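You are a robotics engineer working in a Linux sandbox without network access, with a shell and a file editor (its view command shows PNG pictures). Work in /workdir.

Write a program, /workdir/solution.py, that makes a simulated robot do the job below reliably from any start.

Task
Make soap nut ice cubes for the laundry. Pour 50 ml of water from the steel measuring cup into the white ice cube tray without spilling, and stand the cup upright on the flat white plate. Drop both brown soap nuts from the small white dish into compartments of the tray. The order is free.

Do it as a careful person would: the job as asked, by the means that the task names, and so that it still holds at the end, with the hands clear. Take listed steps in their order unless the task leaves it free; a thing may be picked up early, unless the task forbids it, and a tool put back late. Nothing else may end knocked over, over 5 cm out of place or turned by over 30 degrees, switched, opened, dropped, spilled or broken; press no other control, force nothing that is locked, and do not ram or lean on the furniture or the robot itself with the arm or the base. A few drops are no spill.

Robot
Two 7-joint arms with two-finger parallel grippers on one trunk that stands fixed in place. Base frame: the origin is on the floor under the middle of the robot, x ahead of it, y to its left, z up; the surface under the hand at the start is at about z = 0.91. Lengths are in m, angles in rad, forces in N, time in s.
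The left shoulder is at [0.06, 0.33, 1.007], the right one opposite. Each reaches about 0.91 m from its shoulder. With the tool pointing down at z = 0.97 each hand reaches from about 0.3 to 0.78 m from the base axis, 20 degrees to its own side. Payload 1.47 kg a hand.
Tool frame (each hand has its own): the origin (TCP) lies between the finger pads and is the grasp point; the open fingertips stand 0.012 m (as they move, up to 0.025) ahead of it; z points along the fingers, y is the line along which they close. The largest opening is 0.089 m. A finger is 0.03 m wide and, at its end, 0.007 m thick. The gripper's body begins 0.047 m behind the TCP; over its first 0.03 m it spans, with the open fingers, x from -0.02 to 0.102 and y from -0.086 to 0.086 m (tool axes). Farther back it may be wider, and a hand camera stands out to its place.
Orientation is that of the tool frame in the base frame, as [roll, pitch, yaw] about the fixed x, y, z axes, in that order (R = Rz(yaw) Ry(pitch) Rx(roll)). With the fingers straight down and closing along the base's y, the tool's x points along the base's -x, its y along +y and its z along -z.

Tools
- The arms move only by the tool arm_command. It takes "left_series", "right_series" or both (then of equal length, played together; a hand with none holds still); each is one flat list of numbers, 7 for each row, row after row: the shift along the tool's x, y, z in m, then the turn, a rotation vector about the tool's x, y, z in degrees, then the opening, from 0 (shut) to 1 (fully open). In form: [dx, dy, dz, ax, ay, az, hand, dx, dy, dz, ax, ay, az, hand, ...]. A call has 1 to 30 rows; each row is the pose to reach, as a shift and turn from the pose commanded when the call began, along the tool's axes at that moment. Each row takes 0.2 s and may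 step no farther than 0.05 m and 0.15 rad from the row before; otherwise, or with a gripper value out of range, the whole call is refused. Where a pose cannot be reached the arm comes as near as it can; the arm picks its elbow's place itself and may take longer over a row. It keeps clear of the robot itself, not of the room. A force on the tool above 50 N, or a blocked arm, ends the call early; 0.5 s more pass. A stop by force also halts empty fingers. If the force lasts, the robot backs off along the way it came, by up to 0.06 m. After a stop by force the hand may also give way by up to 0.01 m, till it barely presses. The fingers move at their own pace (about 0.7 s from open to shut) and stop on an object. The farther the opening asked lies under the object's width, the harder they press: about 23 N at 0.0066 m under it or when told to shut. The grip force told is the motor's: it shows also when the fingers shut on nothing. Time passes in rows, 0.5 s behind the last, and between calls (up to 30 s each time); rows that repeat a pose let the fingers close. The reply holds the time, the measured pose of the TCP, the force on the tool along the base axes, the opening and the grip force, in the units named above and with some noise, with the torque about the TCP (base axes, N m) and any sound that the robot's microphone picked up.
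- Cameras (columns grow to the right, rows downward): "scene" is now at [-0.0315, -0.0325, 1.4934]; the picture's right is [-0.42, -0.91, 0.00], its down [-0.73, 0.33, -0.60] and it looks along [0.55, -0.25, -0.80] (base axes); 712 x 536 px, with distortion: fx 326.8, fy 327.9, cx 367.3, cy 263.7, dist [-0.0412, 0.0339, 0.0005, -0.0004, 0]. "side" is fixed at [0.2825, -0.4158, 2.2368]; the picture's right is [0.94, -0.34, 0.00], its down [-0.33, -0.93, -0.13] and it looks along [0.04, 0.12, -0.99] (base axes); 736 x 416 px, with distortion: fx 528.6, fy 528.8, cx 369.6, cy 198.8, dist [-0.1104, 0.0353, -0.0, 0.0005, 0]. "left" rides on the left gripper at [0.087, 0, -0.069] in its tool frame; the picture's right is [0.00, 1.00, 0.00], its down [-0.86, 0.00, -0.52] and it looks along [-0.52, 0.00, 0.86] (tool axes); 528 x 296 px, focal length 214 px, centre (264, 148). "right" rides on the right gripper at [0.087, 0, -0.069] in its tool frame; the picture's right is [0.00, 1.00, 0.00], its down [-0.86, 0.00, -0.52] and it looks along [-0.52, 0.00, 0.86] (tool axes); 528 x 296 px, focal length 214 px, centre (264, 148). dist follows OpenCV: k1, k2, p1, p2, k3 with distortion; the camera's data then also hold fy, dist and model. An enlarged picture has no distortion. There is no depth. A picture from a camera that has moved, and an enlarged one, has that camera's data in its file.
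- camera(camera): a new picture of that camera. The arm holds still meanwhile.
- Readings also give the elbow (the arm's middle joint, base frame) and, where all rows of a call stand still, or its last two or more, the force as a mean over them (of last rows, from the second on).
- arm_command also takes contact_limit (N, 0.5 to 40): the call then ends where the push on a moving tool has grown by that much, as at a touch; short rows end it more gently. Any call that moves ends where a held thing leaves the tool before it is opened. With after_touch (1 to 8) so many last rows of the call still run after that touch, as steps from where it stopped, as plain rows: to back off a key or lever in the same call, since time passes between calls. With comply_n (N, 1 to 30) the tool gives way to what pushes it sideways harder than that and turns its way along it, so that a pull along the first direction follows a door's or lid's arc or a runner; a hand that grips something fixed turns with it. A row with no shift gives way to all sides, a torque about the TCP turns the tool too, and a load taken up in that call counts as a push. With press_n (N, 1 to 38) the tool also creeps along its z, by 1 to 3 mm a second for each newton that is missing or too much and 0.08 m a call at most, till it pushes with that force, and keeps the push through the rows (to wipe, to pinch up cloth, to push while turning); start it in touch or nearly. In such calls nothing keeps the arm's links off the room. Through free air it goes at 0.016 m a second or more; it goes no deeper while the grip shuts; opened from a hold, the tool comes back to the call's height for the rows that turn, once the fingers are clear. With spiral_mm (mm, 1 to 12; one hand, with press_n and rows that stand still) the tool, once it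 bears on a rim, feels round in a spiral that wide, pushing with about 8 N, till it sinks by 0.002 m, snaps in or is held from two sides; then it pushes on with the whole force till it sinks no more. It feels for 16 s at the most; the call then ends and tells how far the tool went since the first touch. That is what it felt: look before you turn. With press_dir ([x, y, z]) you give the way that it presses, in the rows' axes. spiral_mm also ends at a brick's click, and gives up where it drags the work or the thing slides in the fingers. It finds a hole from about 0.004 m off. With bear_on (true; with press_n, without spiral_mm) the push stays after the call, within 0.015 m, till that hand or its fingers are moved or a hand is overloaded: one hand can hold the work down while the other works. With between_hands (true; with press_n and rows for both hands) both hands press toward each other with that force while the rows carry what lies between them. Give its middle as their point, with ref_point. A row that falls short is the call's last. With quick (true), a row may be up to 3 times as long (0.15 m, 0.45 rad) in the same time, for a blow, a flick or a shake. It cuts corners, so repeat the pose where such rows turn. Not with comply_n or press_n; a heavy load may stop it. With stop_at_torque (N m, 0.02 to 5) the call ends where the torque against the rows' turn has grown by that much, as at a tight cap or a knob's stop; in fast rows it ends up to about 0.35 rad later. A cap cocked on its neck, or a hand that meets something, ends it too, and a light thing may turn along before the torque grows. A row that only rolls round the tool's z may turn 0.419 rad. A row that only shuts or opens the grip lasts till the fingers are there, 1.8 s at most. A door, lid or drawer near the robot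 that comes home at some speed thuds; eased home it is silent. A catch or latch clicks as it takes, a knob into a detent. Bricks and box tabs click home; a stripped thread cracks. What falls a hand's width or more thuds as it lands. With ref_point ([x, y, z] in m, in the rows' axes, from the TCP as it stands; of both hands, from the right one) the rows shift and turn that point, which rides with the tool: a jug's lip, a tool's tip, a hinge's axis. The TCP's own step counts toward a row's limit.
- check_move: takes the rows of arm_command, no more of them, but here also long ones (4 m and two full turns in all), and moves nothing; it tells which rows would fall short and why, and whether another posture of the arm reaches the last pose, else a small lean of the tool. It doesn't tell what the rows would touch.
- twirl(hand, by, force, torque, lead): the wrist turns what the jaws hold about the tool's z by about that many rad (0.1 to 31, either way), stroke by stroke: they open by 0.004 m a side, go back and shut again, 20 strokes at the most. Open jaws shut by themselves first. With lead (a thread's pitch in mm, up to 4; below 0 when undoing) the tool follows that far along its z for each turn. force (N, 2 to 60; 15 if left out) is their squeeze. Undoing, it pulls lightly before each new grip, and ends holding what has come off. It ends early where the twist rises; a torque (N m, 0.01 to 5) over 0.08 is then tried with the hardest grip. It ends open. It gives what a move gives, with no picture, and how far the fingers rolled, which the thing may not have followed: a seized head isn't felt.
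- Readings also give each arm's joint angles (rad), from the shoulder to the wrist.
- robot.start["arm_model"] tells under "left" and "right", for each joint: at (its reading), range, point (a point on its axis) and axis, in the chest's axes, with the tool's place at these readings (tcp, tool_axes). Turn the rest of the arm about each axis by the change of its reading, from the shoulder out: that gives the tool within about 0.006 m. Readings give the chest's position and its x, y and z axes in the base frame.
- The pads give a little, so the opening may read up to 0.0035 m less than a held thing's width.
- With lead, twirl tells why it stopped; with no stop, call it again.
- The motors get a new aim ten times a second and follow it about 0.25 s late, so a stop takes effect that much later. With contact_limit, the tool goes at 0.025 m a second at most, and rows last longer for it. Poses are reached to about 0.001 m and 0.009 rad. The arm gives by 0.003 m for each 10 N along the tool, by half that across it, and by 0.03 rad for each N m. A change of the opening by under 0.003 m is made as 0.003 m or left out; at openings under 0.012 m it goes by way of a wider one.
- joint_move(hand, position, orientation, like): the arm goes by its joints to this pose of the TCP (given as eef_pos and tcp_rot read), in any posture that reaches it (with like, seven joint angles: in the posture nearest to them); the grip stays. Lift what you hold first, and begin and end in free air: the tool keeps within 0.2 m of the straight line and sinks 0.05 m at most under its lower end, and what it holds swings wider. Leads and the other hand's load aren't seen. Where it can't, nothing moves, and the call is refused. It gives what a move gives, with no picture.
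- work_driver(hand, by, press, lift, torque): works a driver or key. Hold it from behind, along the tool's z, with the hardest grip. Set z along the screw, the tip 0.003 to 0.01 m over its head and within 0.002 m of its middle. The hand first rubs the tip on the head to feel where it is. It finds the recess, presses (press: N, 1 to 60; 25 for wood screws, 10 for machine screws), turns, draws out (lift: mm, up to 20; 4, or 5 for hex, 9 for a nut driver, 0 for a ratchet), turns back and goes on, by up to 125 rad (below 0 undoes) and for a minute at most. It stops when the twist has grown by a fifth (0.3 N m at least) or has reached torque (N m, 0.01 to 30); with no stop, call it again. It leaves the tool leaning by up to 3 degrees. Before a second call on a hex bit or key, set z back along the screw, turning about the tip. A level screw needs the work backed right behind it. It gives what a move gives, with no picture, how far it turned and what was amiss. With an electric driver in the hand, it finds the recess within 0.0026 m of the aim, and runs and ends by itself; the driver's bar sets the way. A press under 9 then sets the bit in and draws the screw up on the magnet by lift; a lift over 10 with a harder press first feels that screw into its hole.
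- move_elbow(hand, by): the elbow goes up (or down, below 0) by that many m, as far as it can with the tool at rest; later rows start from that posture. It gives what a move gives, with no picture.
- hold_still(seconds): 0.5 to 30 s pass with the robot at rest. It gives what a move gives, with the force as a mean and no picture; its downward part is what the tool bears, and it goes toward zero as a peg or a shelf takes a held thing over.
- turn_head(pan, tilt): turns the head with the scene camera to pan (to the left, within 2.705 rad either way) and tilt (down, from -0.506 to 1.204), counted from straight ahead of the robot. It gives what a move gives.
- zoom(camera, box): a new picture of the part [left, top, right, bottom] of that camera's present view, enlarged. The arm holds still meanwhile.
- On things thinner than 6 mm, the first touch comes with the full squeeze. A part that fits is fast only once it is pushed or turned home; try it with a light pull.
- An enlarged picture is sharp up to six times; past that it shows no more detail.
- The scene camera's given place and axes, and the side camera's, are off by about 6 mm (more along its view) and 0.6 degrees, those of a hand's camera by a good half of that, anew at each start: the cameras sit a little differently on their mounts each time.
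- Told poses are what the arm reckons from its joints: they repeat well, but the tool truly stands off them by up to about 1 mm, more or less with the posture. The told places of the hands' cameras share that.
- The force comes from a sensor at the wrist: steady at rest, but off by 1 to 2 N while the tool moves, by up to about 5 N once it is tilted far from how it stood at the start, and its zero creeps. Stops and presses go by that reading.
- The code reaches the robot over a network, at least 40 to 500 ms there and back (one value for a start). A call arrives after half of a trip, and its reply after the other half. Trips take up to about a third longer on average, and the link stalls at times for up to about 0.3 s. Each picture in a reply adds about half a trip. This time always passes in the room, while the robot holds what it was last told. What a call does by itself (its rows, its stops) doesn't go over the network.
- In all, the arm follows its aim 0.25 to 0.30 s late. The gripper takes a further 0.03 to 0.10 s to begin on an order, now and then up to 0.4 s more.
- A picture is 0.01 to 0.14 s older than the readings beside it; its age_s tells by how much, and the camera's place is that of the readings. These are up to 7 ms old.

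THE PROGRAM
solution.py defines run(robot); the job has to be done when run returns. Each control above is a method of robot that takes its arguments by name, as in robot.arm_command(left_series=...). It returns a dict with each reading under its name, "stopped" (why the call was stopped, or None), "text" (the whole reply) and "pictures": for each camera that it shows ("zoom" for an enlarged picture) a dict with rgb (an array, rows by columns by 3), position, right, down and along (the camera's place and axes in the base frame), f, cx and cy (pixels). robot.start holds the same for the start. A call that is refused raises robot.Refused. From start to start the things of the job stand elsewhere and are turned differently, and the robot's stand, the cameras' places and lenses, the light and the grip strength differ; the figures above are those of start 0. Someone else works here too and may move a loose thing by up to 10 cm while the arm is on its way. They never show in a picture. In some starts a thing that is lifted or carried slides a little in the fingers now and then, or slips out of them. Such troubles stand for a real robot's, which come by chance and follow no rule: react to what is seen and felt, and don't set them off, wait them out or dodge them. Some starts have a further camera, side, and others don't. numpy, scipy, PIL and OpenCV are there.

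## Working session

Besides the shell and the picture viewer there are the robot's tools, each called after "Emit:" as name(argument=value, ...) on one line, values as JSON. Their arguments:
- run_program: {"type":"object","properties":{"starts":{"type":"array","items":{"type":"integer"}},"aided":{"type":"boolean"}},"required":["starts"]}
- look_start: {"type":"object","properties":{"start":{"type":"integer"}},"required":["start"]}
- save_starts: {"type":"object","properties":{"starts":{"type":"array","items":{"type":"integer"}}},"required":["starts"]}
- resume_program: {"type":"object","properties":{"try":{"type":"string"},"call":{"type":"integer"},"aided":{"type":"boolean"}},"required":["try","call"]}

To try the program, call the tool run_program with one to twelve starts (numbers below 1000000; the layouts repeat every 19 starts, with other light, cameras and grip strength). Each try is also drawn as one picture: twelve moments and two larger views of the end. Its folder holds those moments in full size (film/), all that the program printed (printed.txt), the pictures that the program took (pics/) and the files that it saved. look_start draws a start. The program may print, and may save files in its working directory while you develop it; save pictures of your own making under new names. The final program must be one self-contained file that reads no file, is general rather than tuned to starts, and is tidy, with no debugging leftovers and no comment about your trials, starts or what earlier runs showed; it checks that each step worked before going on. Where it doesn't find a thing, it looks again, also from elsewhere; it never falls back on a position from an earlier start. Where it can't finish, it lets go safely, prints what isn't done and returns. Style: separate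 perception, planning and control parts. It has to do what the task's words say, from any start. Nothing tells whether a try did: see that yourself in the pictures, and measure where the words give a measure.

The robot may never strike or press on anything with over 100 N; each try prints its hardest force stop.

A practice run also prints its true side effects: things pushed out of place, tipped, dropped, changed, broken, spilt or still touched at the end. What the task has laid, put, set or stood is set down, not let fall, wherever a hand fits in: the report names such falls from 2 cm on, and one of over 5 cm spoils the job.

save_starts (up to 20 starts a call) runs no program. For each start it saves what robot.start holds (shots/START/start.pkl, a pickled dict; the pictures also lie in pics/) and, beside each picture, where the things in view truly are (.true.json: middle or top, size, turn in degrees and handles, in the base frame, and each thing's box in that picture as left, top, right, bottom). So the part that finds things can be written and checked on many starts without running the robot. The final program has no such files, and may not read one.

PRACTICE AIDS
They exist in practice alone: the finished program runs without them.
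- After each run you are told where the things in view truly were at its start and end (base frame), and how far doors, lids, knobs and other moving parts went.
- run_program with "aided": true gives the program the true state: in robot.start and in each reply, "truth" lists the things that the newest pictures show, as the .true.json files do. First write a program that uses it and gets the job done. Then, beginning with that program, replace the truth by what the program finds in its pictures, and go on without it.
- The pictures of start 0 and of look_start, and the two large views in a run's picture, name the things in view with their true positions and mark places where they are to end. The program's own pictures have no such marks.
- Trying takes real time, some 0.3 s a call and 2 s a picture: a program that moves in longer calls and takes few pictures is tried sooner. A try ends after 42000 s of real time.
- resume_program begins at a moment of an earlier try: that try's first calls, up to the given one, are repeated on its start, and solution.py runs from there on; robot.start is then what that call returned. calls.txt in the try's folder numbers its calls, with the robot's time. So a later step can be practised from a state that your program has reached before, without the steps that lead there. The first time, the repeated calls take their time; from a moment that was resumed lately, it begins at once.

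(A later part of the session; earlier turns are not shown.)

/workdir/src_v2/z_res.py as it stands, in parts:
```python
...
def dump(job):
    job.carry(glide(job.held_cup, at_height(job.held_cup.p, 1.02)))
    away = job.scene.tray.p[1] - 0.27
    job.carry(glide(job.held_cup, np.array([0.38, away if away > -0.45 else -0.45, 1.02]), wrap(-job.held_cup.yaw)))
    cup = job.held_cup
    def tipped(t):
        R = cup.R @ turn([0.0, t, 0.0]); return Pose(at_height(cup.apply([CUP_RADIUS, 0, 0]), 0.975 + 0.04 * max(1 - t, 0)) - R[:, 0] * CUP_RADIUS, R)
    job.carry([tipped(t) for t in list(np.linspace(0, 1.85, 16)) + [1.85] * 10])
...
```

```bash
cd /workdir && cat src/d_ctrl.py | sed -n 1,380p
```

```text
# ------------------------------------------------------------------------------------------
# Control
# ------------------------------------------------------------------------------------------

HELD_BACK = 1.14          # a brisk pour leaves this many times the water that its tilt would keep
WATER_SLACK = 7.0         # a smaller lack isn't made up for
SURVEY = [((0.46, -0.25, 1.24), 0, 28), ((0.40, -0.33, 1.15), -75, 45),   # TCP, yaw, lean (degrees)
          ((0.42, -0.22, 1.09), -20, 5), ((0.38, -0.28, 1.13), 70, 15)]
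SURVEY_SHIFTS = [(0.0, 0.0, 0.0), (-0.05, 0.07, 0.02), (0.03, -0.03, 0.05)]


class Slipped(Failure):
    """The held thing has left the fingers."""


class Hand:
    """One arm's commands and its latest readings."""

    def __init__(self, robot, side):
        self.robot, self.side = robot, side
        self.read(robot.start)
        self.opening = min(self.width, FULL_OPENING)

    def read(self, reply):
        self.pose = Pose(np.array(reply[f"{self.side}_eef_pos"]),
                         Rotation.from_euler("xyz", reply[f"{self.side}_tcp_rot"]).as_matrix())
        self.joints = np.array(reply[f"{self.side}_joint angles"])
        self.width = reply[f"{self.side}_width"]
        return reply["stopped"] if "stopped" in reply else None

    def send(self, poses, **options):
        """Run rows through these poses; returns why they were stopped, or None."""
        while poses:
            poses = lines(self.pose, *poses, step=0.048, swing=0.145)
            rows, back = [], self.pose.inverse()
            for pose in poses[:30]:
                step = back * pose
                rows += [*step.p, *np.degrees(rotation_vector(step.R)), self.opening / FULL_OPENING]
            stopped = self.read(self.robot.arm_command(
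                **{f"{self.side}_series": [float(number) for number in rows]}, **options))
            if stopped and "left the tool" in stopped:
                raise Slipped(stopped)
            if stopped:
                return stopped
            poses = poses[30:]
        return None

    def move(self, poses):
        """Go through these poses and come to rest at the last."""
        stopped = self.send([*poses, poses[-1]])
        if stopped:
            raise Failure(stopped)
        if np.linalg.norm(self.pose.p - poses[-1].p) > 0.006 or self.pose.angle_to(poses[-1]) > 0.05:
            raise Failure("the arm fell short of its aim")

    def go(self, pose, step=0.04):
        self.move(line(self.pose, pose, step))

    def rise(self, height):
        self.go(self.pose.shifted(height * UP), step=0.015)

    def feel(self, pose):
        """Go slowly toward pose; returns how far short of it a touch stopped the hand."""
        self.send(line(self.pose, pose, step=0.005), contact_limit=3.0)
        return float(np.linalg.norm(self.pose.p - pose.p))

    def grip(self, opening):
        self.opening = opening
        self.send([self.pose] * 2)

    def wait(self, seconds):
        self.read(self.robot.hold_still(seconds=seconds))

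    def travel(self, route):
        self.opening = route.opening
        self.move(route.rows)
        if route.staging is not None:
            stopped = self.read(self.robot.joint_move(
                hand=self.side, position=route.staging.p.tolist(), like=route.posture.tolist(),
                orientation=Rotation.from_matrix(route.staging.R).as_euler("xyz").tolist()))
            if stopped:
                raise Failure(stopped)
            self.move(route.last_rows)


class Job:
    """The steps of the job. The right hand does them all; the left one makes room."""

    def __init__(self, robot):
        self.robot = robot
        start = robot.start
        chest_axes = nearest_rotation(np.transpose(start["chest axes"]))
        self.chest = Pose(np.array(start["chest position"]), chest_axes)
        self.hand, self.arm = Hand(robot, "right"), Arm(start["arm_model"]["right"], self.chest)
        self.start_pose = self.hand.pose
        # Until they have been seen, the wall and the things at the back are taken to be close.
        self.scene = Scene(wall=self.arm.shoulder[1] - 0.22, front=0.0, back=0.66)
        self.mount = upright(np.zeros(3))
        self.first_views = []
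        self.hold = None            # set while the cup is in the hand
        self.refuge = None          # the last free place at which the cup in the hand could stand
        self.used_cells = set()     # cells over which a nut has been let go
        self.filled = Counter()     # nuts seen in each cell
        self.nuts_left = []         # nuts seen elsewhere
        self.water = 0.0            # ml in the cup
        self.fill = None            # ml in the cup before the pouring began

    # Looking and getting about

    def look(self):
        reply = self.robot.camera(camera="right")
        blockers = [self.hand.pose.apply(body) for body in finger_bodies(self.hand.width)]
        if self.hold:
            blockers.append(self.held_cup.apply(cup_points(0.0)[:-2] * [1.1, 1.1, 1.0]))
        return View(reply["pictures"]["right"], self.mount, blockers)

    def zoom_on_cup(self, cup):
        """An enlarged picture of the part of the view in which a cup at this pose would be."""
        lens = View(self.robot.start["pictures"]["right"], self.mount)
        lens.camera = self.hand.pose * self.start_pose.inverse() * lens.camera
        pixels = lens.project(cup.apply(ring(CUP_RADIUS + 0.008, 24)[0]))
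        size = np.array(lens.free.shape[::-1])
        box = [*np.clip(pixels.min(0), 0, size - 40), *np.clip(pixels.max(0), 40, size)]
        reply = self.robot.zoom(camera="right", box=[int(edge) for edge in box])
        return View(reply["pictures"]["zoom"], self.mount)

    def take_first(self, options):
        """Travel the route of the first option (route, ...) that the robot accepts; returns the option."""
        for option in options:
            try:
                self.hand.travel(option[0])
                return option
            except self.robot.Refused:
                if len(option[0].rows) > 1:   # the hand has moved, so the other routes are stale
                    raise Failure("a joint move was refused") from None
        return None

    def reach(self, goals, opening=FULL_OPENING):
        """Bring the empty hand to the first of goals that it can get to."""
        options = ((route, goal) for goal in goals
                   for route in routes(self.arm, self.scene, self.hand.joints, goal, opening))
        taken = self.take_first(options)
        if taken is None:
            raise Failure("the hand can't get to where it is needed")
        return taken[1]

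    def park_left_arm(self):
        left = Hand(self.robot, "left")
        shoulder = Arm(self.robot.start["arm_model"]["left"], self.chest).shoulder
        swing = 0.35 - bearing(left.pose.p - shoulder)
        aside = at_height(shoulder + 0.3 * heading(0.35), COUNTER_Z + 0.31)
        left.go(Pose(aside, turn(UP * swing) @ left.pose.R))

    def survey_views(self, shift=(0.0, 0.0, 0.0)):
        views = []
        for place, yaw, lean in SURVEY:
            self.reach([Pose(np.add(place, shift), tool_rotation(np.radians(yaw), np.radians(lean)))])
            views.append(self.look())
        return views

    def survey(self):
        """Learn the camera's mount and where the wall and the things are."""
        self.park_left_arm()
        views = []
        for shift in SURVEY_SHIFTS:
            latest = self.survey_views(shift)
            views += latest
            self.first_views = self.first_views or latest
            self.mount, agreeing = calibrate(views)
            wall, front = find_wall(latest), find_front(latest)
            tray, dish, plate = (find_white(outline, latest) for outline in (TRAY, DISH, PLATE))
            if agreeing < 40 or any(found is None for found in (wall, front, tray, dish, plate)):
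                continue
            scene = Scene(wall, front, behind(plate), tray, dish, plate)
            rim = find_cup(latest, scene.standing_area)
            if rim is not None:
                self.scene = replace(scene, cup=upright(rim, find_handle(latest, rim)[0]))
                return
        raise Failure("the things of the job weren't all found")

    def update(self, outline, view):
        """Take over the place that a view shows for the tray, dish or plate; tells whether it does."""
        pose = find_white(outline, [view], getattr(self.scene, outline.name))
        if pose is not None:
            setattr(self.scene, outline.name, pose)
            self.scene.back = max(self.scene.back, behind(self.scene.plate))
        return pose is not None

    def look_down_on(self, outline, spot=(0.0, 0.0, 0.0)):
        """A view from above this spot of the tray, dish or plate, wherever that may have been moved."""
        for shift in SURVEY_SHIFTS:
            for _ in range(2):
                last = getattr(self.scene, outline.name)
                self.reach(viewpoints_above(last.apply(spot) + [-0.015, 0, 0], 0.25))
                view = self.look()
                if not self.update(outline, view):
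                    break
                if level_distance(last.p, getattr(self.scene, outline.name).p) < 0.015:
                    return view
            setattr(self.scene, outline.name, find_white(outline, self.survey_views(shift)) or last)
        raise Failure(f"the {outline.name} can't be found")

    # The nuts

    @property
    def nuts_in_tray(self):
        return sum(self.filled.values())

    def count_nuts(self, spot):
        """Note the nuts in the cells round this spot of the tray; returns those that lie on top of it."""
        cells, loose = nuts_at_tray(self.look_down_on(TRAY, spot), self.scene.tray)
        self.filled |= Counter(cells)
        return loose

    def nuts_in_dish(self, view):
        return nuts_in_round(view, self.scene.dish, DISH_RADIUS, DISH_FLOOR)

    def search_tray(self):
        """Count the nuts along the tray till none is missing; returns those that lie on top of it."""
        loose = []
        for along in (-0.085, 0.0, 0.085):
            if not loose and self.nuts_in_tray < NUT_COUNT:
                loose = self.count_nuts([along, 0.0, 0.0])
        return loose

    def stray_nuts(self):
        """If a nut is missing, look for it on the tray, on the plate and on the counter."""
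        loose = self.search_tray()
        if loose or self.nuts_in_tray >= NUT_COUNT:
            return loose
        on_plate = nuts_in_round(self.look_down_on(PLATE), self.scene.plate, PLATE_RADIUS, PLATE_FLOOR)
        if on_plate and level_distance(self.scene.cup.p, self.scene.plate.p) > PLATE_RADIUS:
            return on_plate
        spot = new_spot(self.first_views, self.survey_views(), self.scene.may_hold_fallen_nut)
        return [] if spot is None else [spot]

    def pick_nut(self, nuts):
        """Take the nut nearest to the tray; tells whether it is in the fingers."""
        hand = self.hand
        nut, *others = sorted(nuts, key=lambda nut: level_distance(nut, self.scene.tray.p))
        hovers = [grasp.shifted(0.06 * UP) for grasp in nut_grasps(self.scene, nut, others)]
        grasp = self.reach(hovers, NUT_OPENING).shifted(-0.06 * UP)
        if level_distance(nut, self.scene.dish.p) < DISH_RADIUS:
            view = self.look()
            seen = self.nuts_in_dish(view) if self.update(DISH, view) else []
            near = [other for other in seen if level_distance(other, nut) < 0.006]
            if not near:
                return False
            grasp, nut = grasp.shifted(at_height(near[0] - nut, 0.0)), near[0]
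        hand.go(grasp.shifted(0.03 * UP))
        short = hand.feel(grasp)
        if short > 0.001:
            hand.rise(0.0015)
        if short < 0.008:
            aside = (nut - grasp.p) @ grasp.R[:, 0]
            if abs(aside) > 0.006:
                hand.go(hand.pose.shifted((aside - 0.005 * np.sign(aside)) * grasp.R[:, 0]), step=0.003)
            hand.grip(0.0)
        held = short < 0.008 and NUT_RADIUS < hand.width < 3 * NUT_RADIUS
        if not held:
            hand.grip(NUT_OPENING)
            hand.rise(0.05)
        return held

    def drop_nut(self):
        """Carry the nut in the fingers to an empty cell and let it go just above it; returns the cell."""
        hand, scene = self.hand, self.scene
        hand.rise(max(CARRY_Z + fingertip_reach(0.0) - hand.pose.p[2], 0.005))
        cell = cell_for_nut(scene.tray, self.used_cells | set(self.filled), hand.pose.p)
        for _ in range(5):
            goal = over_cell(scene.tray, cell, CARRY_Z, hand.pose.yaw)
            self.carry_nut(goal)
            if not self.update(TRAY, self.look()):
                self.carry_nut(goal.shifted(0.1 * UP))
                self.update(TRAY, self.look())
            elif level_distance(scene.tray.apply(CELLS[cell]), goal.p) < 0.01:
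                break
        else:
            raise Failure("the tray can't be found")
        if hand.width < NUT_RADIUS:
            raise Slipped("the nut has left the fingers")
        goal = over_cell(scene.tray, cell, TRAY_TOP + 0.003, hand.pose.yaw)
        hand.go(Pose(at_height(goal.p, hand.pose.p[2]), goal.R))
        hand.feel(goal)
        hand.grip(hand.width + 0.014)
        self.used_cells.add(cell)
        hand.rise(0.04)
        return cell

    def carry_nut(self, goal):
        here, load = self.hand.pose, hand_points(2 * NUT_RADIUS)
        for lift in (0.0, 0.05):   # over the cup if that is in the way
            via = [here.shifted(lift * UP), goal.shifted(lift * UP)] if lift else []
            rows = lines(here, *via, goal, step=0.025)
            if self.arm.follow(self.hand.joints, rows, self.scene, load, MOVE_MARGIN) is not None:
                return self.hand.move(rows)
        raise Failure("there is no free way to the tray")

    def move_nuts(self):
        """Take nuts from wherever they lie to the tray, till the dish is empty and all are seen in cells."""
        loose, misses = [], 0
        for _ in range(5 * NUT_COUNT):
            self.nuts_left = loose or self.nuts_in_dish(self.look_down_on(DISH)) or self.stray_nuts()
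            if not self.nuts_left and self.nuts_in_tray >= NUT_COUNT:
                return
            loose, misses = [], misses + (not self.nuts_left)
            if misses == 2:
                break
            try:
                if self.nuts_left and self.pick_nut(self.nuts_left):
                    loose = self.count_nuts(CELLS[self.drop_nut()])
            except Slipped:
                self.hand.rise(0.04)
                loose = self.search_tray()
        raise Failure(f"{self.nuts_in_tray} seen in the tray, {len(self.nuts_left)} elsewhere")

    # The cup

    @property
    def poured(self):
        return 0.0 if self.fill is None else self.fill - self.water

    @property
    def held_cup(self):
        """The pose of the cup in the hand, while the hand holds it upright."""
        cup = self.hand.pose * self.hold.cup
        return upright(cup.p, cup.yaw)

    def close_view_of_cup(self, view):
        """An enlarged picture of the standing cup and its rim, where it was or else nearby."""
        last = self.scene.cup.p
        close = self.zoom_on_cup(self.scene.cup)
        rim = measure_rim(close, last)
        rough = find_cup([view], around(last, 0.12)) if rim is None else None
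        if rough is not None:
            close = self.zoom_on_cup(upright(rough))
            rim = measure_rim(close, rough)
        return close, rim

    def inspect_cup(self):
        """Find the standing cup, its handle and the water in it, from two sides or more."""
        views, rims, levels, used, misses = [], [], [], [], 0
        for _ in range(12):
            last = self.scene.cup
            used.append(self.reach(viewpoints_into_cup(last.p, self.hand.pose.yaw, used)).yaw)
            view = self.look()
            close, rim = self.close_view_of_cup(view)
            if rim is None:
                misses += 1
                if misses % 2 == 0:
                    wide_views = self.survey_views(SURVEY_SHIFTS[misses // 2 % 3])
                    rough = find_cup(wide_views, self.scene.standing_area)
                    self.scene.cup = last if rough is None else upright(rough, last.yaw)
                continue
            if level_distance(rim, last.p) > 0.006:
                views, rims, levels = [], [], []
            views.append(view)
            rims.append(rim)
            yaw, lead = find_handle(views, rim)
            self.scene.cup = upright(np.mean(rims, axis=0), yaw)
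            level = water_in(close, rim) if level_distance(rim, last.p) < 0.03 else None
            like = [other for other in levels if level is not None and abs(other - level) < 3.0]
            if like and lead > (0.08 if abs(wrap(yaw - last.yaw)) < 0.1 else 0.2):
                self.water = float(np.mean(like + [level]))
                return
            levels += [] if level is None else [level]
        raise Failure("the cup can't be found standing upright, or its water can't be seen")

    def nothing_moved(self):
        """From close to the cup: whether it, and the tray and plate if in view, are where they were."""
        view, last = self.look(), self.scene.cup
        for outline in (TRAY, PLATE):
            before = getattr(self.scene, outline.name)
            self.update(outline, view)
            if level_distance(before.p, getattr(self.scene, outline.name).p) > 0.015:
                return False
        if view.sees(last.apply(CUP.points)[None]).mean() < 0.5:
            return True   # out of sight from here, but the hand feels its way
```

```bash
cd /workdir && cat src/d_ctrl.py | sed -n 380,800p
```

```text
            return True   # out of sight from here, but the hand feels its way
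        return search(CUP, [view], around(last.p, 0.005), last.p[2] - CUP.top)[1] > 0.35

    def slide_cup(self):
        """Slide the cup over the counter to where the hand has room to take it."""
        hand = self.hand
        taken = self.take_first(cup_slides(self.arm, self.scene, hand.joints))
        if taken is None:
            raise Failure("there is no room to take the cup")
        _, (grasp, opening, width), cups = taken
        if not self.nothing_moved():
            return
        if hand.feel(grasp) < 0.004:
            hand.grip(width - 0.005)
            if abs(hand.width - width) < 0.004:
                hand.move(Hold(hand.pose.inverse() * self.scene.cup, 0.0).tool(cups))
                self.scene.cup = cups[-1]
            hand.grip(opening)
        hand.rise(0.06)

    def take_cup(self, yaw):
        """From above the cup: grasp it across its rim and lift it a little; tells whether that worked."""
        hand = self.hand
        if not self.nothing_moved():
            return False
        standing = self.scene.cup
        cup, grasp = upright(standing.p, yaw), cup_grasp(standing.p, yaw)
        hand.go(grasp.shifted(0.045 * UP))
        if hand.feel(grasp) < 0.003:
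            hand.grip(0.0)
            if abs(hand.width - 2 * CUP_RADIUS) < 0.006:
                sits = hand.pose.inverse() * cup
                self.hold, self.scene.cup = Hold(Pose(sits.p * [1, 0, 1], sits.R), standing.yaw - yaw), None
                self.refuge = cup
                self.carry(glide(self.held_cup, self.held_cup.p + LOW_LIFT * UP))
                if self.check_hold():
                    return True
                self.return_cup()
                return False
            hand.grip(FULL_OPENING)
        hand.rise(0.06)
        return False

    def grips_cup(self):
        return abs(self.hand.width - 2 * CUP_RADIUS) < 0.012

    def check_hold(self):
        """Note how the cup sits in the fingers; tells whether it is seen to sit well."""
        if not self.grips_cup():
            raise Slipped("the cup has left the fingers")
        expected = self.hand.pose * self.hold.cup
        cup = find_held_cup(self.zoom_on_cup(expected), expected, self.water)
        if cup is not None:
            self.hold = Hold(self.hand.pose.inverse() * cup, self.hold.handle)
        return cup is not None and self.hold.cup.p[2] < -0.003

    def carry(self, cups):
        self.hand.move(self.hold.tool(cups))

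    def set_cup_down(self, floor):
        """Lower the cup till it stands on what is under it, at about this height, and let go."""
        cup = self.held_cup
        self.hand.feel(self.hold.tool([upright(at_height(cup.p, floor + CUP_HEIGHT - 0.008), cup.yaw)])[0])
        self.release_cup(max(self.held_cup.p[2] - CUP_HEIGHT, floor))

    def release_cup(self, floor):
        cup = self.held_cup
        self.scene.cup = upright(at_height(cup.p, floor + CUP_HEIGHT), cup.yaw + self.hold.handle)
        self.hold = None
        self.hand.grip(FULL_OPENING)
        self.hand.rise(0.06)

    def bring_cup_to_tray(self, pour):
        """Bring the lifted cup to the pouring place; if it slides too far, set it down instead."""
        arm, scene = self.arm, self.scene
        for _ in range(4):
            legs = plan_to_tray(arm, scene, self.hand.joints, self.held_cup, self.hold, pour, MOVE_MARGIN)
            if legs is None:
                break
            low, high = legs
            if level_distance(low[-1].p, self.held_cup.p) > 0.005 or low[-1].angle_to(self.held_cup) > 0.02:
                self.carry(low)
                if scene.is_bare(low[-1].p):
                    self.refuge = upright(at_height(low[-1].p, CUP.top), low[-1].yaw)
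                if not self.check_hold():
                    break
            self.carry(high)
            self.find_under_cup(TRAY)
            if not self.check_hold():
                break
            place = pouring_place(scene.tray, self.held_cup.yaw)
            if level_distance(place.p, self.held_cup.p) < 0.015:
                self.carry(glide(self.held_cup, place.p))
                return True
        self.return_cup()
        return False

    def return_cup(self):
        """Set the cup down at the last free place that it came by."""
        cup, refuge = self.held_cup, self.refuge
        if level_distance(cup.p, refuge.p) > 0.01:
            up = glide(cup, at_height(cup.p, CARRY_Z + CUP_HEIGHT))
            self.carry(up + glide(up[-1], at_height(refuge.p, up[-1].p[2]), wrap(refuge.yaw - cup.yaw)))
        self.set_cup_down(refuge.p[2] - CUP_HEIGHT)

    def find_under_cup(self, outline):
        """Update the place of the tray or the plate with the cup in hand, from higher up if need be."""
        cup = self.held_cup
        for rise in (0.0, 0.08, 0.18):
            if rise:
                self.carry(glide(self.held_cup, cup.p + rise * UP))
            if self.update(outline, self.look()):
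                if rise:
                    self.carry(glide(self.held_cup, cup.p))
                return
        raise Failure(f"the {outline.name} can't be found")

    def tip_cup(self, pour):
        """Pour and right the cup. If it swings back in the fingers, the hand tips that much farther."""
        place = self.held_cup
        to_ready, over, _ = pour.strokes(self.scene, place, self.hold)
        self.carry(to_ready)
        self.fill = self.fill or self.water
        self.water = water_kept(pour.end) * HELD_BACK
        self.carry(over)
        for _ in range(3):
            before = self.hold.cup
            if not self.check_hold() or self.hold.cup.angle_to(before) < np.radians(1.8):
                break
            self.carry([tipped(self.scene, place, self.hold, pour.end)])
        self.carry(pour.strokes(self.scene, place, self.hold)[2])

    def stand_cup_on_plate(self):
        arm, scene = self.arm, self.scene
        for _ in range(4):
            cups = plan_to_plate(arm, scene, self.hand.joints, self.held_cup, self.hold, MOVE_MARGIN)
            if cups is None:
                raise Failure("there is no free way to the plate")
            self.carry(cups)
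            self.find_under_cup(PLATE)
            self.check_hold()
            if level_distance(scene.plate.p, self.held_cup.p) < 0.012:
                return self.set_cup_down(PLATE_FLOOR)
        raise Failure("the plate doesn't stay in its place")

    def cup_as_expected(self):
        """One view of the cup just set down: whether it stands there with the water that it should have."""
        cup = self.scene.cup
        self.reach(viewpoints_into_cup(cup.p, self.hand.pose.yaw, []))
        for _ in range(3):   # the water may still be rocking
            view = self.zoom_on_cup(cup)
            rim = measure_rim(view, cup.p)
            level = None if rim is None else water_in(view, rim)
            if level is not None and abs(level - self.water) < WATER_SLACK:
                self.scene.cup, self.water = upright(rim, cup.yaw), level
                return True
        return False

    def cup_on_plate(self):
        cup = self.scene.cup
        if level_distance(cup.p, self.scene.plate.p) > PLATE_RADIUS:
            return False
        if not self.update(PLATE, self.look()):
            self.look_down_on(PLATE)
        return level_distance(cup.p, self.scene.plate.p) < 0.025

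    def next_pour(self):
        """The pour for what the tray still lacks, or None."""
        lack = WATER_WANTED - self.poured
        if lack < WATER_SLACK or self.water < 3.0:
            return None
        return Pour(tilt_keeping(self.water), tilt_keeping((self.water - lack) / HELD_BACK))

    def pour_water(self):
        """Pour and stand the cup on the plate, till the level in it shows that enough has run out."""
        for _ in range(12):
            self.inspect_cup()
            pour = self.next_pour()
            if pour is None and self.cup_on_plate():
                return
            taken = self.take_first(cup_hovers(self.arm, self.scene, self.hand.joints, pour))
            try:
                if taken is None:
                    self.slide_cup()
                elif self.take_cup(taken[1]) and (pour is None or self.bring_cup_to_tray(pour)):
                    if pour:
                        self.tip_cup(pour)
                    self.stand_cup_on_plate()
                    if self.cup_as_expected() and self.next_pour() is None and self.cup_on_plate():
                        return
            except Slipped:
                self.let_go()
        raise Failure("the cup couldn't be poured and stood on the plate")

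    # Ending

    def put_cup_away(self):
        """Right the cup in the hand and stand it on the plate, else where it came by, else on the spot."""
        for way in (self.stand_cup_on_plate, self.return_cup, lambda: self.set_cup_down(COUNTER_Z)):
            self.hand.wait(0.5)   # fingers that have lost the cup take a while to shut
            if self.hold is None or not self.grips_cup():
                break
            with suppress(Failure, self.robot.Refused):
                cup = self.held_cup
                if cup.angle_to(self.hand.pose * self.hold.cup) > 0.05:
                    righted = upright(at_height(cup.p, CARRY_Z + CUP_HEIGHT + 0.01), cup.yaw)
                    self.hand.move(line(self.hand.pose, self.hold.tool([righted])[0], 0.01, 0.1))
                way()
        if self.hold:
            self.release_cup(COUNTER_Z)

    def let_go(self):
        """Set down whatever is in the hand, and take the hand up out of the way."""
        hand = self.hand
        if self.hold:
            return self.put_cup_away()
        if hand.opening == 0.0 and hand.width > NUT_RADIUS:
            hand.feel(Pose(at_height(hand.pose.p, COUNTER_Z + fingertip_reach(0.0)), hand.pose.R))
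        hand.grip(max(NUT_OPENING, hand.opening if hand.opening < 0.05 else FULL_OPENING))
        hand.rise(0.05)

    def clear_hand(self):
        place, yaw, lean = SURVEY[0]
        self.reach([Pose(np.array(place), tool_rotation(np.radians(yaw), np.radians(lean)))])


def run(robot):
    job = Job(robot)

    def attempt(step):
        """Returns what went wrong in a step, after letting go, or None."""
        try:
            step()
            return None
        except Exception as trouble:
            with suppress(Failure, robot.Refused):
                job.let_go()
            return str(trouble) or type(trouble).__name__

    trouble = attempt(job.survey) and attempt(job.survey)
    if trouble:
        print(f"Nothing is done: {trouble}.")
        return
    nut_trouble = attempt(job.move_nuts)
    water_trouble = attempt(job.pour_water) and attempt(job.pour_water)
    if nut_trouble and job.nuts_left:   # the cup may have been in the way
        nut_trouble = attempt(job.move_nuts)
    if nut_trouble or water_trouble:
        attempt(job.clear_hand)
    print(f"Soap nuts in the tray: {job.nuts_in_tray}. Water poured: about {job.poured:.0f} ml.")
    if nut_trouble:
        print(f"Not done: dropping both soap nuts into the tray ({nut_trouble}).")
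    if water_trouble:
        print(f"Not done: pouring {WATER_WANTED:.0f} ml and standing the cup on the plate ({water_trouble}).")
    elif abs(job.poured - WATER_WANTED) > 2 * WATER_SLACK:
        print(f"Not done: the water in the tray is not {WATER_WANTED:.0f} ml.")
```

```bash
cd /workdir && cat src/c_plan.py
```

```text
# ------------------------------------------------------------------------------------------
# Planning
# ------------------------------------------------------------------------------------------

PLAN_MARGIN, MOVE_MARGIN = 0.007, 0.003   # clearance asked when planning ahead, and when moving
JOINT_MARGIN = 0.12
STAGING_Z = COUNTER_Z + 0.19              # joint moves are made at this height or above
CUP_LEAN, CUP_GRASP_DEPTH = np.radians(30), 0.014
NUT_OPENING, HANDLE_OPENING = 0.038, 0.036
LOW_LIFT = 0.012                          # the cup travels this high while the counter is free
CARRY_Z = TRAY_TOP + 0.012                # what is carried over the tray has its bottom here
POUR_CLEARANCE, LIP_SETBACK = 0.004, 0.028
FACET = 2 * np.pi / 14                    # the rim's flat faces, on which the pads hold best


def tool_rotation(yaw, lean=0.0):
    """Fingers down with the tool's x along yaw, then swung toward that x by lean."""
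    x = heading(yaw)
    return np.column_stack([x, np.cross(-UP, x), -UP]) @ turn([0.0, lean, 0.0])


def line(start, goal, step=0.04, swing=0.13):
    """Poses along the straight way from start (left out) to goal."""
    shift, rotation = goal.p - start.p, rotation_vector(goal.R @ start.R.T)
    count = int(max(np.linalg.norm(shift) / step, np.linalg.norm(rotation) / swing)) + 1
    return [Pose(start.p + shift * part, turn(rotation * part) @ start.R)
            for part in np.arange(1, count + 1) / count]


def lines(*poses, **pace):
    return [pose for start, goal in zip(poses, poses[1:]) for pose in line(start, goal, **pace)]


def fingertip_reach(opening):
    """How far the fingertips stand ahead of the TCP."""
    return 0.025 - 0.013 * (opening / FULL_OPENING) ** 3


def mirrored(points):
    points = np.array(points, float)
    return np.vstack([points, points * [1, -1, 1]])


def fingertip_points(opening):
    return mirrored([(x, opening / 2 + y, fingertip_reach(opening))
                     for x in (-0.015, 0.0, 0.015) for y in (0.0, 0.007)])


def finger_bodies(opening):
    """Each finger with its links, as the corners of a convex body (tool axes)."""
    half, tip = opening / 2, fingertip_reach(opening)
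    profile = (-0.002, tip + 0.002), (0.011, tip + 0.002), (-0.004, -0.07), (0.028, -0.025), (0.06, -0.07)
    finger = np.array([(x, half + y, z) for x in (-0.018, 0.018) for y, z in profile])
    return [finger, finger * [1, -1, 1]]


def hand_points(opening):
    """Outermost points of the fingers, the gripper's body and its camera (tool axes)."""
    half = opening / 2
    links = [(x, half + y, z) for x in (-0.017, 0.017)
             for y, z in ((0.018, -0.02), (0.042, -0.047), (0.042, -0.077))]
    body = [(x, y, z) for x, y in ((-0.038, 0.05), (0.038, 0.05), (-0.06, 0.025))
            for z in (-0.09, -0.14)]
    camera = [(0.105, 0.024, -0.056), (0.118, 0.024, -0.078), (0.081, 0.024, -0.1)]
    return np.vstack([fingertip_points(opening), mirrored(links + body + camera)])


def box_distance(points, pose, half):
    beyond = np.abs(pose.inverse().apply(points)) - half
    return np.linalg.norm(np.maximum(beyond, 0), axis=1) + np.minimum(beyond.max(1), 0)


def round_distance(points, top, radius):
    """Distance to an upright cylinder that stands on the counter, given by its top's middle."""
    beyond = np.column_stack([level_distance(points, top) - radius, points[:, 2] - top[2]])
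    return np.linalg.norm(np.maximum(beyond, 0), axis=1) + np.minimum(beyond.max(1), 0)


def behind(plate):
    """The x up to which the counter is known to be free of tall things."""
    return plate.p[0] + PLATE_RADIUS + 0.015


@dataclass
class Scene:
    """What is known of the room. Each thing's pose is that of the middle of its top."""
    wall: float              # y of the wall on the right
    front: float             # x of the counter's front edge
    back: float              # from this x on, things that the job doesn't use may stand tall
    tray: Pose = None
    dish: Pose = None
    plate: Pose = None
    cup: Pose = None         # its x along the handle; None while it is in the hand

    @property
    def emptied(self):
        return Scene(self.wall, self.front, self.back)

    @property
    def standing_area(self):
        """The corners of the area in which a thing's middle can be."""
        return (self.front + 0.012, self.wall + 0.02), WORK_AREA[1]

    def clearance(self, points):
        """Distance of each point from the nearest thing."""
        x, y, z = points.T
        distances = [y - self.wall, z - COUNTER_Z, self.back - x]
        if self.tray is not None:
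            distances.append(box_distance(points, self.tray.shifted(-UP), [*TRAY_SIZE / 2, 1.0]))
        for thing, radius in ((self.dish, DISH_RADIUS), (self.plate, PLATE_RADIUS),
                              (self.cup, CUP_RADIUS)):
            if thing is not None:
                distances.append(round_distance(points, thing.p, radius))
        if self.plate is not None:   # flat things stand in a row with the plate
            distances.append(np.maximum(self.plate.p[0] - 0.085 - x, z - PLATE_TOP))
        if self.cup is not None:
            handle = self.cup * upright([HANDLE_REACH / 2, 0, -0.002])
            distances.append(box_distance(points, handle, [HANDLE_REACH / 2, HANDLE_WIDTH / 2, 0.003]))
        return np.min(distances, axis=0)

    def is_bare(self, point):
        """Whether the cup can stand on the counter under this point."""
        bottom = at_height(point, COUNTER_Z + 0.01) + ring(CUP_RADIUS, 24)[0]
        return self.clearance(bottom).min() > 0.008 and point[0] > self.front + CUP_RADIUS + 0.015

    def may_hold_fallen_nut(self, points):
        """Which points are on the free counter near the way from the dish to the tray."""
        dish, tray = self.dish.p, self.tray.p
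        detour = level_distance(points, dish) + level_distance(points, tray) - level_distance(dish, tray)
        return (detour < 0.25) & (points[:, 0] > self.front) & (self.clearance(points) > -0.002)


class Arm:
    """Kinematics and bulk of an arm, from the model that the robot gives."""

    def __init__(self, model, chest):
        self.zero, self.limits = np.array(model["at"]), np.array(model["range"])
        self.points = chest.apply(model["point"])
        self.axes = unit(np.array(model["axis"]) @ chest.R.T)
        self.tool = chest * Pose(np.array(model["tcp"]), nearest_rotation(np.transpose(model["tool_axes"])))
        self.shoulder = self.points[0]

    def forward(self, joints):
        """The tool's pose, and a point and the axis of each joint."""
        turns = turn(self.axes * (joints - self.zero)[:, None])
        R, shift, points, axes = np.eye(3), np.zeros(3), np.empty((7, 3)), np.empty((7, 3))
        for k in range(7):
            points[k], axes[k] = R @ self.points[k] + shift, R @ self.axes[k]
            R = R @ turns[k]
            shift = points[k] - R @ self.points[k]
        return Pose(shift, R) * self.tool, points, axes

    def solve(self, joints, goal, free=1.0):
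        """The joint angles that reach goal with the least motion, as the robot picks them."""
        for _ in range(40):
            tool, points, axes = self.forward(joints)
            error = np.r_[goal.p - tool.p, rotation_vector(goal.R @ tool.R.T)]
            if np.abs(error).max() < 5e-4:
                return joints
            jacobian = np.vstack([np.cross(axes, tool.p - points).T, axes.T]) * free
            step = jacobian.T @ np.linalg.solve(jacobian @ jacobian.T + 1e-5 * np.eye(6), error)
            joints = joints + step * min(1.0, 0.5 / np.abs(step).max())
        return None

    def postures(self, goal):
        """Joint angles for goal with the elbow up, upright first and then leaning to the sides."""
        swing = bearing(goal.p - self.shoulder)
        for twist in (0.0, 0.5, -0.5):
            seed = np.array([swing - twist, -0.3, twist, 1.8, 0.0, 1.6, 0.0])
            seed[6] = bearing(self.forward(seed)[0].R.T @ goal.R[:, 0])
            joints = self.solve(seed, goal, free=np.arange(7) != 2)
            if joints is not None:
                yield np.r_[joints[:6], wrap(joints[6])]

    def bulk(self, joints):
        """The tool's pose, and the middles and radii of balls that enclose the arm."""
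        tool, points, axes = self.forward(joints)
        elbow, wrist, wrist_side = points[3], points[4], points[4] - 0.055 * axes[5]
        forearm = wrist + axes[4] * ((elbow - wrist) @ axes[4])
        balls = [((self.shoulder + elbow) / 2, 0.08), (elbow, 0.11), (elbow - 0.075 * axes[3], 0.065),
                 (forearm, 0.075), (forearm + 0.05 * axes[4] - 0.07 * axes[3], 0.067),
                 ((2 * forearm + wrist) / 3, 0.065), ((forearm + 2 * wrist) / 3, 0.065),
                 (wrist, 0.07), (wrist_side, 0.052), (wrist_side - 0.075 * axes[4], 0.04),
                 (tool.apply([0, 0, -0.25]), 0.06), (tool.apply([0, 0, -0.18]), 0.05)]
        return tool, *map(np.array, zip(*balls))

    def room(self, joints, scene, load):
        """The least clearance of the arm and of the points load, which ride with the tool."""
        tool, middles, radii = self.bulk(joints)
        distances = scene.clearance(np.vstack([middles, tool.apply(load)]))
        distances[:len(radii)] -= radii
        return distances.min()

    def follow(self, joints, path, scene, load, margin=PLAN_MARGIN):
        """The joint angles at the end of path, or None if the arm can't follow it freely.

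        A path may begin too close to a thing or to a joint's limit, as long as it gets no closer."""
        if joints is None:
            return None
        slack = JOINT_MARGIN * margin / PLAN_MARGIN
        low = np.minimum(self.limits[:, 0] + slack, joints - 0.005)
        high = np.maximum(self.limits[:, 1] - slack, joints + 0.005)
        margin = min(margin, self.room(joints, scene, load) - 0.001)
        for pose in path:
            before, joints = joints, self.solve(joints, pose)
            if (joints is None or np.abs(joints - before).max() > 0.4
                    or (joints < low).any() or (joints > high).any()
                    or self.room(joints, scene, load) < margin):
                return None
        return joints

    def swings_freely(self, start, goal, scene, load):
        """Whether a joint move between these postures keeps well clear of everything."""
        inside = (goal > self.limits[:, 0] + JOINT_MARGIN) & (goal < self.limits[:, 1] - JOINT_MARGIN)
        rooms = [self.room(joints, scene, load) for joints in np.linspace(start, goal, 16)]
        return inside.all() and min(rooms) > min(0.015, rooms[0] - 0.002) and rooms[-1] > 0.015


@dataclass(frozen=True)
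class Route:
    """A way for the empty hand: rows, then perhaps a joint move to posture and more rows."""
    opening: float
    rows: list
    end: np.ndarray
    staging: Pose = None
    posture: np.ndarray = None
    last_rows: list = ()


def routes(arm, scene, joints, goal, opening):
    """Ways for the empty hand to goal, the plainest first."""
    def staged(pose):
        low, high = [-np.inf, scene.wall + 0.25, STAGING_Z], [scene.back - 0.2, np.inf, np.inf]
        return Pose(np.clip(pose.p, low, high), pose.R)

    def raised(pose, z):
        return Pose(at_height(pose.p, z), pose.R)

    load, here = hand_points(opening), arm.forward(joints)[0]
    top = max(here.p[2], goal.p[2])
    for via in ([], [raised(here, top + 0.04), raised(goal, top + 0.04)]):
        rows = lines(here, *via, goal)
        end = arm.follow(joints, rows, scene, load)
        if end is not None and abs(end[2]) < 0.7:
            yield Route(opening, rows, end)
            break
    for spin in (0.0, -0.5 * np.sign(joints[6])):   # a spin may keep the last joint off its limit
        rows = line(here, Pose(staged(here).p, here.R @ turn([0.0, 0.0, spin])))
        start = arm.follow(joints, rows, scene, load, MOVE_MARGIN)
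        if start is not None:
            break
    else:
        return
    last_rows = line(staged(goal), goal)
    for posture in arm.postures(staged(goal)):
        end = arm.follow(posture, last_rows, scene, load)
        if end is not None and arm.swings_freely(start, posture, scene, load):
            yield Route(opening, rows, end, staged(goal), posture, last_rows)


def viewpoint(target, distance, yaw, lean):
    """The tool's pose that puts target into the middle of the picture."""
    R = tool_rotation(yaw, lean)
    return Pose(target - R @ (CAMERA_AT + distance * CAMERA_ALONG), R)


def viewpoints_above(target, distance):
    return [viewpoint(target, distance, yaw, np.radians(31)) for yaw in (0.0, 0.6, -0.6, 1.3, -1.3)]


def viewpoints_into_cup(rim, yaw_now, used):
    """Slanted views of the cup's far wall, from other sides than those already used if possible."""
    def cost(yaw):
        likeness = sum(max(1 - abs(wrap(yaw - other)) / 0.65, 0) for other in used)
        return abs(wrap(yaw - yaw_now)) + 4.0 * likeness

    return [viewpoint(rim, 0.18, yaw, np.radians(lean))
            for yaw in sorted(np.radians(np.arange(-180, 180, 20)), key=cost) for lean in (-6, -15)]


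def nut_grasps(scene, nut, others):
    """Upright poses with the open fingers beside a nut, down at its underside; most room first.

    Where the nut lies close to something, the fingers come down that much aside of it."""
    bowls = [(scene.dish, DISH_RADIUS, 0.06), (scene.plate, PLATE_RADIUS, 0.075)]
    level = at_height(nut, nut[2] - NUT_RADIUS + fingertip_reach(0.0) + 0.001)
    grasps = []
    for yaw, aside in product(np.radians(np.arange(-90, 91, 15)), np.linspace(-0.048, 0.048, 25)):
        grasp = Pose(level + aside * heading(yaw), tool_rotation(yaw))
        tips = grasp.apply(fingertip_points(NUT_OPENING))
        rooms = [level_distance(tips, other).min() - NUT_RADIUS for other in others] + [0.003]
        for bowl, radius, floor_radius in bowls:
            distance = level_distance(tips, bowl.p)
            inside = level_distance(nut, bowl.p) < radius
            rooms.append(floor_radius - distance.max() if inside else distance.min() - radius)
        if nut[2] < TRAY_TOP:
            rooms.append(box_distance(tips, scene.tray, [*TRAY_SIZE / 2, 1.0]).min())
        grasps.append((5 * min(rooms) - 0.001 * abs(yaw) - 0.3 * abs(aside), grasp))
    return [grasp for _, grasp in sorted(grasps, key=lambda pair: -pair[0])[:40]]


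def cell_for_nut(tray, used, near):
    """The number of an unused cell near this point, away from the tray's end and from its middle.

    The middle is where the water goes."""
    cost = level_distance(tray.apply(CELLS), near) + 10 * np.abs(np.abs(CELLS[:, 0]) - 2 * CELL_PITCH[0])
    return min((cell for cell in range(len(CELLS)) if cell not in used), key=lambda cell: cost[cell])


def over_cell(tray, cell, bottom, yaw_now):
    """The tool's pose with the fingertips at height bottom over a cell, closing along its short side."""
    yaw = min((tray.yaw + np.pi / 2, tray.yaw - np.pi / 2),
              key=lambda yaw: abs(wrap(yaw)) + 0.1 * abs(wrap(yaw - yaw_now)))
    return Pose(at_height(tray.apply(CELLS[cell]), bottom + fingertip_reach(0.0)), tool_rotation(yaw))


def cup_points(handle, bottom=CUP_HEIGHT):
    """Outermost points of a cup whose handle points this way, in a frame at the middle of its rim."""
    tip = upright(np.zeros(3), handle).apply(mirrored([(HANDLE_REACH, HANDLE_WIDTH / 2, 0.0)]))
    wall = [ring(CUP_RADIUS - 0.0017, 24)[0] - depth * UP for depth in np.linspace(0.004, bottom, 13)]
    return np.vstack([ring(CUP_RADIUS, 24)[0], *wall, tip])


@dataclass(frozen=True)
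class Hold:
    """How the cup sits in the hand. The cup's frame has its x toward the lip that pours."""
    cup: Pose        # in the tool's frame
    handle: float    # direction of the handle in the cup's frame

    def tool(self, cups):
        return [cup * self.cup.inverse() for cup in cups]

    @cached_property
    def load(self):
        return np.vstack([hand_points(2 * CUP_RADIUS), self.cup.apply(cup_points(self.handle))])


def glide(start, point, spin=0.0):
    """Upright poses from start to point, turning by spin, with a gentle start and stop."""
    steps = max(np.linalg.norm(point - start.p) / 0.026, abs(spin) / 0.09)
    count = int(steps) + (3 if steps > 0.15 else 1)
    times = np.arange(1, count + 1) / count
    return [upright(start.p + (point - start.p) * part, start.yaw + spin * part)
            for part in times ** 2 * (3 - 2 * times)]


def water_kept(tilt):
    """The ml that stay in the cup at this tilt."""
    x = np.linspace(-CUP_INNER_RADIUS, CUP_INNER_RADIUS, 401)
    depth = np.maximum(CUP_DEPTH - (CUP_INNER_RADIUS - x) * np.tan(tilt), 0)
    return 1e6 * (2 * np.sqrt(np.maximum(CUP_INNER_RADIUS ** 2 - x ** 2, 0)) * depth).sum() * (x[1] - x[0])


def tilt_keeping(water):
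    tilts = np.radians(np.arange(88.0, 0.0, -0.5))
    return float(np.interp(water, [water_kept(tilt) for tilt in tilts], tilts))


@dataclass(frozen=True)
class Pour:
    """The tilt at which the water reaches the lip, and that at which enough of it has run out."""
    onset: float
    end: float

    def strokes(self, scene, cup, hold):
        """The cup's poses: slowly to short of the onset, briskly to the end, and back to upright.

        A brisk stream splashes less than a trickle."""
        def ramp(start, stop, pace):
            return list(np.linspace(start, stop, int(abs(stop - start) / pace) + 2)[1:])

        ready = max(self.onset - 0.24, 0.05)
        tilts = (ramp(0.0, ready, 0.065) + [ready] * 2, ramp(ready, self.end, 0.135) + [self.end],
                 ramp(self.end, 0.0, 0.135)[:-1])
        to_ready, over, back = ([tipped(scene, cup, hold, tilt) for tilt in stroke] for stroke in tilts)
        return to_ready, over, back + [cup]


def tipped(scene, cup, hold, tilt):
    """The upright cup tipped about its lip, and lowered as far as what is under it allows."""
    R = cup.R @ turn([0.0, tilt, 0.0])
    pose = Pose(cup.apply([CUP_RADIUS, 0, 0]) - R[:, 0] * CUP_RADIUS, R)
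    points, fall = hold.tool([pose])[0].apply(hold.load), 0.0
    for _ in range(10):
        fall += max(scene.clearance(points - fall * UP).min() - POUR_CLEARANCE, 0.0)
    return pose.shifted(-fall * UP)


def pouring_place(tray, yaw):
    """The upright cup with its lip over the nearer row of cells, pointing at the tray's middle."""
    setback = LIP_SETBACK / max(abs(np.sin(yaw - tray.yaw)), 0.7)
    return upright(at_height(tray.p - heading(yaw) * (CUP_RADIUS + setback), CARRY_Z + CUP_HEIGHT), yaw)


def carries_to_tray(scene, cup):
    """Ways for the lifted cup to the tray: low as far as the counter is free, then up and over.

    Those to a long side come first, for there the lip can get lowest."""
    options = []
    for side in np.radians(np.arange(0, 360, 15)):
        yaw = scene.tray.yaw + side
        for spin in wrap(yaw - cup.yaw) + np.array([-2, 0, 2]) * np.pi:
            if abs(spin) < 4.0:
                options.append((abs(spin) + 5.0 * abs(np.cos(side)), yaw, spin))
    for _, yaw, spin in sorted(options):
        goal, gate = pouring_place(scene.tray, yaw), cup.p
        for point in np.linspace(cup.p, at_height(goal.p, cup.p[2]), 40):
            if scene.clearance(point + ring(CUP_RADIUS + 0.012, 24)[0] - CUP_HEIGHT * UP).min() < PLAN_MARGIN:
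                break
            gate = point
        low = glide(cup, gate, spin)
        up = glide(low[-1], at_height(gate, goal.p[2]))
        yield low, up + glide(up[-1], goal.p)


def plan_to_plate(arm, scene, joints, cup, hold, margin=PLAN_MARGIN):
    """The cup's poses to above the plate's middle, from where it can be set down, or None."""
    up = glide(cup, at_height(cup.p, CARRY_Z + CUP_HEIGHT))
    above = at_height(scene.plate.p, CARRY_Z + CUP_HEIGHT)
    for spin in sorted(np.arange(-7, 8) * 0.4, key=abs):
        cups = up + glide(up[-1], above, spin)
        down = glide(cups[-1], at_height(above, PLATE_TOP + 0.01 + CUP_HEIGHT))
        if arm.follow(joints, hold.tool(cups + down), scene, hold.load, margin) is not None:
            return cups
    return None


def plan_to_tray(arm, scene, joints, cup, hold, pour, margin=PLAN_MARGIN):
    """The two legs of a way to the tray at whose end the arm can pour and go on to the plate."""
    for low, high in carries_to_tray(scene, cup):
        there = arm.follow(joints, hold.tool(low + high), scene, hold.load, margin)
        if there is None:
            continue
        poured = arm.follow(there, hold.tool(sum(pour.strokes(scene, high[-1], hold), [])),
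                            scene.emptied, hold.load, margin)
        if poured is not None and plan_to_plate(arm, scene, poured, high[-1], hold, margin):
            return low, high
    return None


def cup_grasp(rim, yaw):
    """The tool's pose across the cup's rim, leaning back from the lip at yaw."""
    return Pose(rim - CUP_GRASP_DEPTH * UP, tool_rotation(yaw, CUP_LEAN))


def cup_hovers(arm, scene, joints, pour):
    """Routes to above the cup from which it can be taken, poured (if pour) and stood on the plate.

    The handle lies under the gripper, between the fingers. Gives each route with the lip's yaw."""
    lifted_scene, hand = replace(scene, cup=None), hand_points(FULL_OPENING)
    for offset in (0.0, FACET, -FACET):
        cup = upright(scene.cup.p, scene.cup.yaw + np.pi + offset)
        grasp = cup_grasp(cup.p, cup.yaw)
        hold, hover = Hold(grasp.inverse() * cup, np.pi - offset), grasp.shifted(0.07 * UP)
        if replace(lifted_scene, plate=None).clearance(grasp.apply(hand)).min() < PLAN_MARGIN / 2:
            continue
        lifted = cup.shifted(LOW_LIFT * UP)
        for route in routes(arm, scene, joints, hover, FULL_OPENING):
            rows = lines(hover, grasp, grasp.shifted(LOW_LIFT * UP))
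            held = arm.follow(route.end, rows, scene.emptied, hand)
            if held is not None and (plan_to_tray(arm, lifted_scene, held, lifted, hold, pour) if pour
                                     else plan_to_plate(arm, lifted_scene, held, lifted, hold)):
                yield route, cup.yaw


def sliding_grasps(cup):
    """Grasps by which to slide the cup: across the handle, else across the rim from the other side.

    Gives the tool's pose, its opening before the grasp and the width that it then holds."""
    for lean, along, flip in product((0.0, 0.45), (0.09, 0.07, 0.105), (0.0, np.pi)):
        R = tool_rotation(cup.yaw + flip, lean)
        point = cup.apply([along, 0.0, 0.0]) - R[:, 2] * (fingertip_reach(HANDLE_WIDTH) - 0.011)
        yield Pose(point, R), HANDLE_OPENING, HANDLE_WIDTH
    for offset in np.radians([0, 25, -25, 50, -50]):
        yield (Pose(cup.p - 0.01 * UP, tool_rotation(cup.yaw + offset, np.radians(48))),
               FULL_OPENING, 2 * CUP_RADIUS - 0.002)


def cup_slides(arm, scene, joints):
    """Ways to slide the cup off the wall and with its handle toward free room.

    Gives the route to above the grasp, the grasp as sliding_grasps gives it, and the cup's poses."""
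    cup, others = scene.cup, replace(scene, cup=None, plate=None)
    wanted = max(scene.wall + 0.11 - cup.p[1], 0.0)

    def cost(move):
        shift, spin = move
        return (3 * max(abs(wrap(cup.yaw + spin - 0.75 * np.pi)) - np.pi / 4, 0) + abs(spin) / 2
                + 30 * abs(shift - wanted))

    def off_plate(shift):
        return not shift or level_distance(cup.p + [0, shift, 0], scene.plate.p) > PLATE_RADIUS + CUP_RADIUS

    moves = [(shift, spin) for shift in filter(off_plate, (wanted, wanted / 2, wanted + 0.04))
             for spin in np.radians(np.arange(-135, 136, 15)) if shift > 0.015 or abs(spin) > 0.5]
    approaches = []
    for grasp in sliding_grasps(cup):
        tool, opening, _ = grasp
        hover = tool.shifted(0.06 * UP)
        for route in routes(arm, scene, joints, hover, opening):
            held = arm.follow(route.end, line(hover, tool), others, hand_points(opening))
            approaches.append((route, grasp, held))
    for shift, spin in sorted(moves, key=cost):
        cups = glide(cup, cup.p + [0, shift, 0], spin)
        for route, grasp, held in approaches:
            hold = Hold(grasp[0].inverse() * cup, 0.0)
            load = np.vstack([hand_points(grasp[1]), hold.cup.apply(cup_points(0.0, CUP_HEIGHT - 0.015))])
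            if arm.follow(held, hold.tool(cups), others, load) is not None:
                yield route, grasp, cups
```

```bash
cd /workdir && cp solution.py sol_032.py && cat > solution.py <<'EOF'
import pickle
def run(robot):
    s = {k: v for k, v in robot.start.items() if k != "pictures"}
    pickle.dump(s, open("stuck_1079.pkl", "wb"))
    for k, v in s.items():
        if k.startswith("right") or k.startswith("chest"): print(k, v)
EOF
cat runs/032_start1079/calls.txt | sed -n 60,90p
```

```text
60 82.9 s arm_command
61 84.7 s arm_command
62 86.1 s arm_command
63 86.2 s zoom
64 89.9 s arm_command
65 90.0 s zoom
66 94.0 s arm_command
67 94.0 s camera
68 94.7 s zoom
69 95.9 s arm_command
70 98.3 s arm_command
71 100.3 s arm_command
72 100.4 s zoom
73 102.8 s arm_command
74 106.5 s arm_command
75 106.7 s camera
76 106.8 s zoom
77 109.5 s arm_command
78 110.7 s arm_command
79 112.7 s arm_command
80 114.4 s arm_command
81 116.0 s arm_command
82 117.7 s arm_command
83 119.4 s arm_command
84 120.4 s arm_command
85 122.1 s arm_command
```

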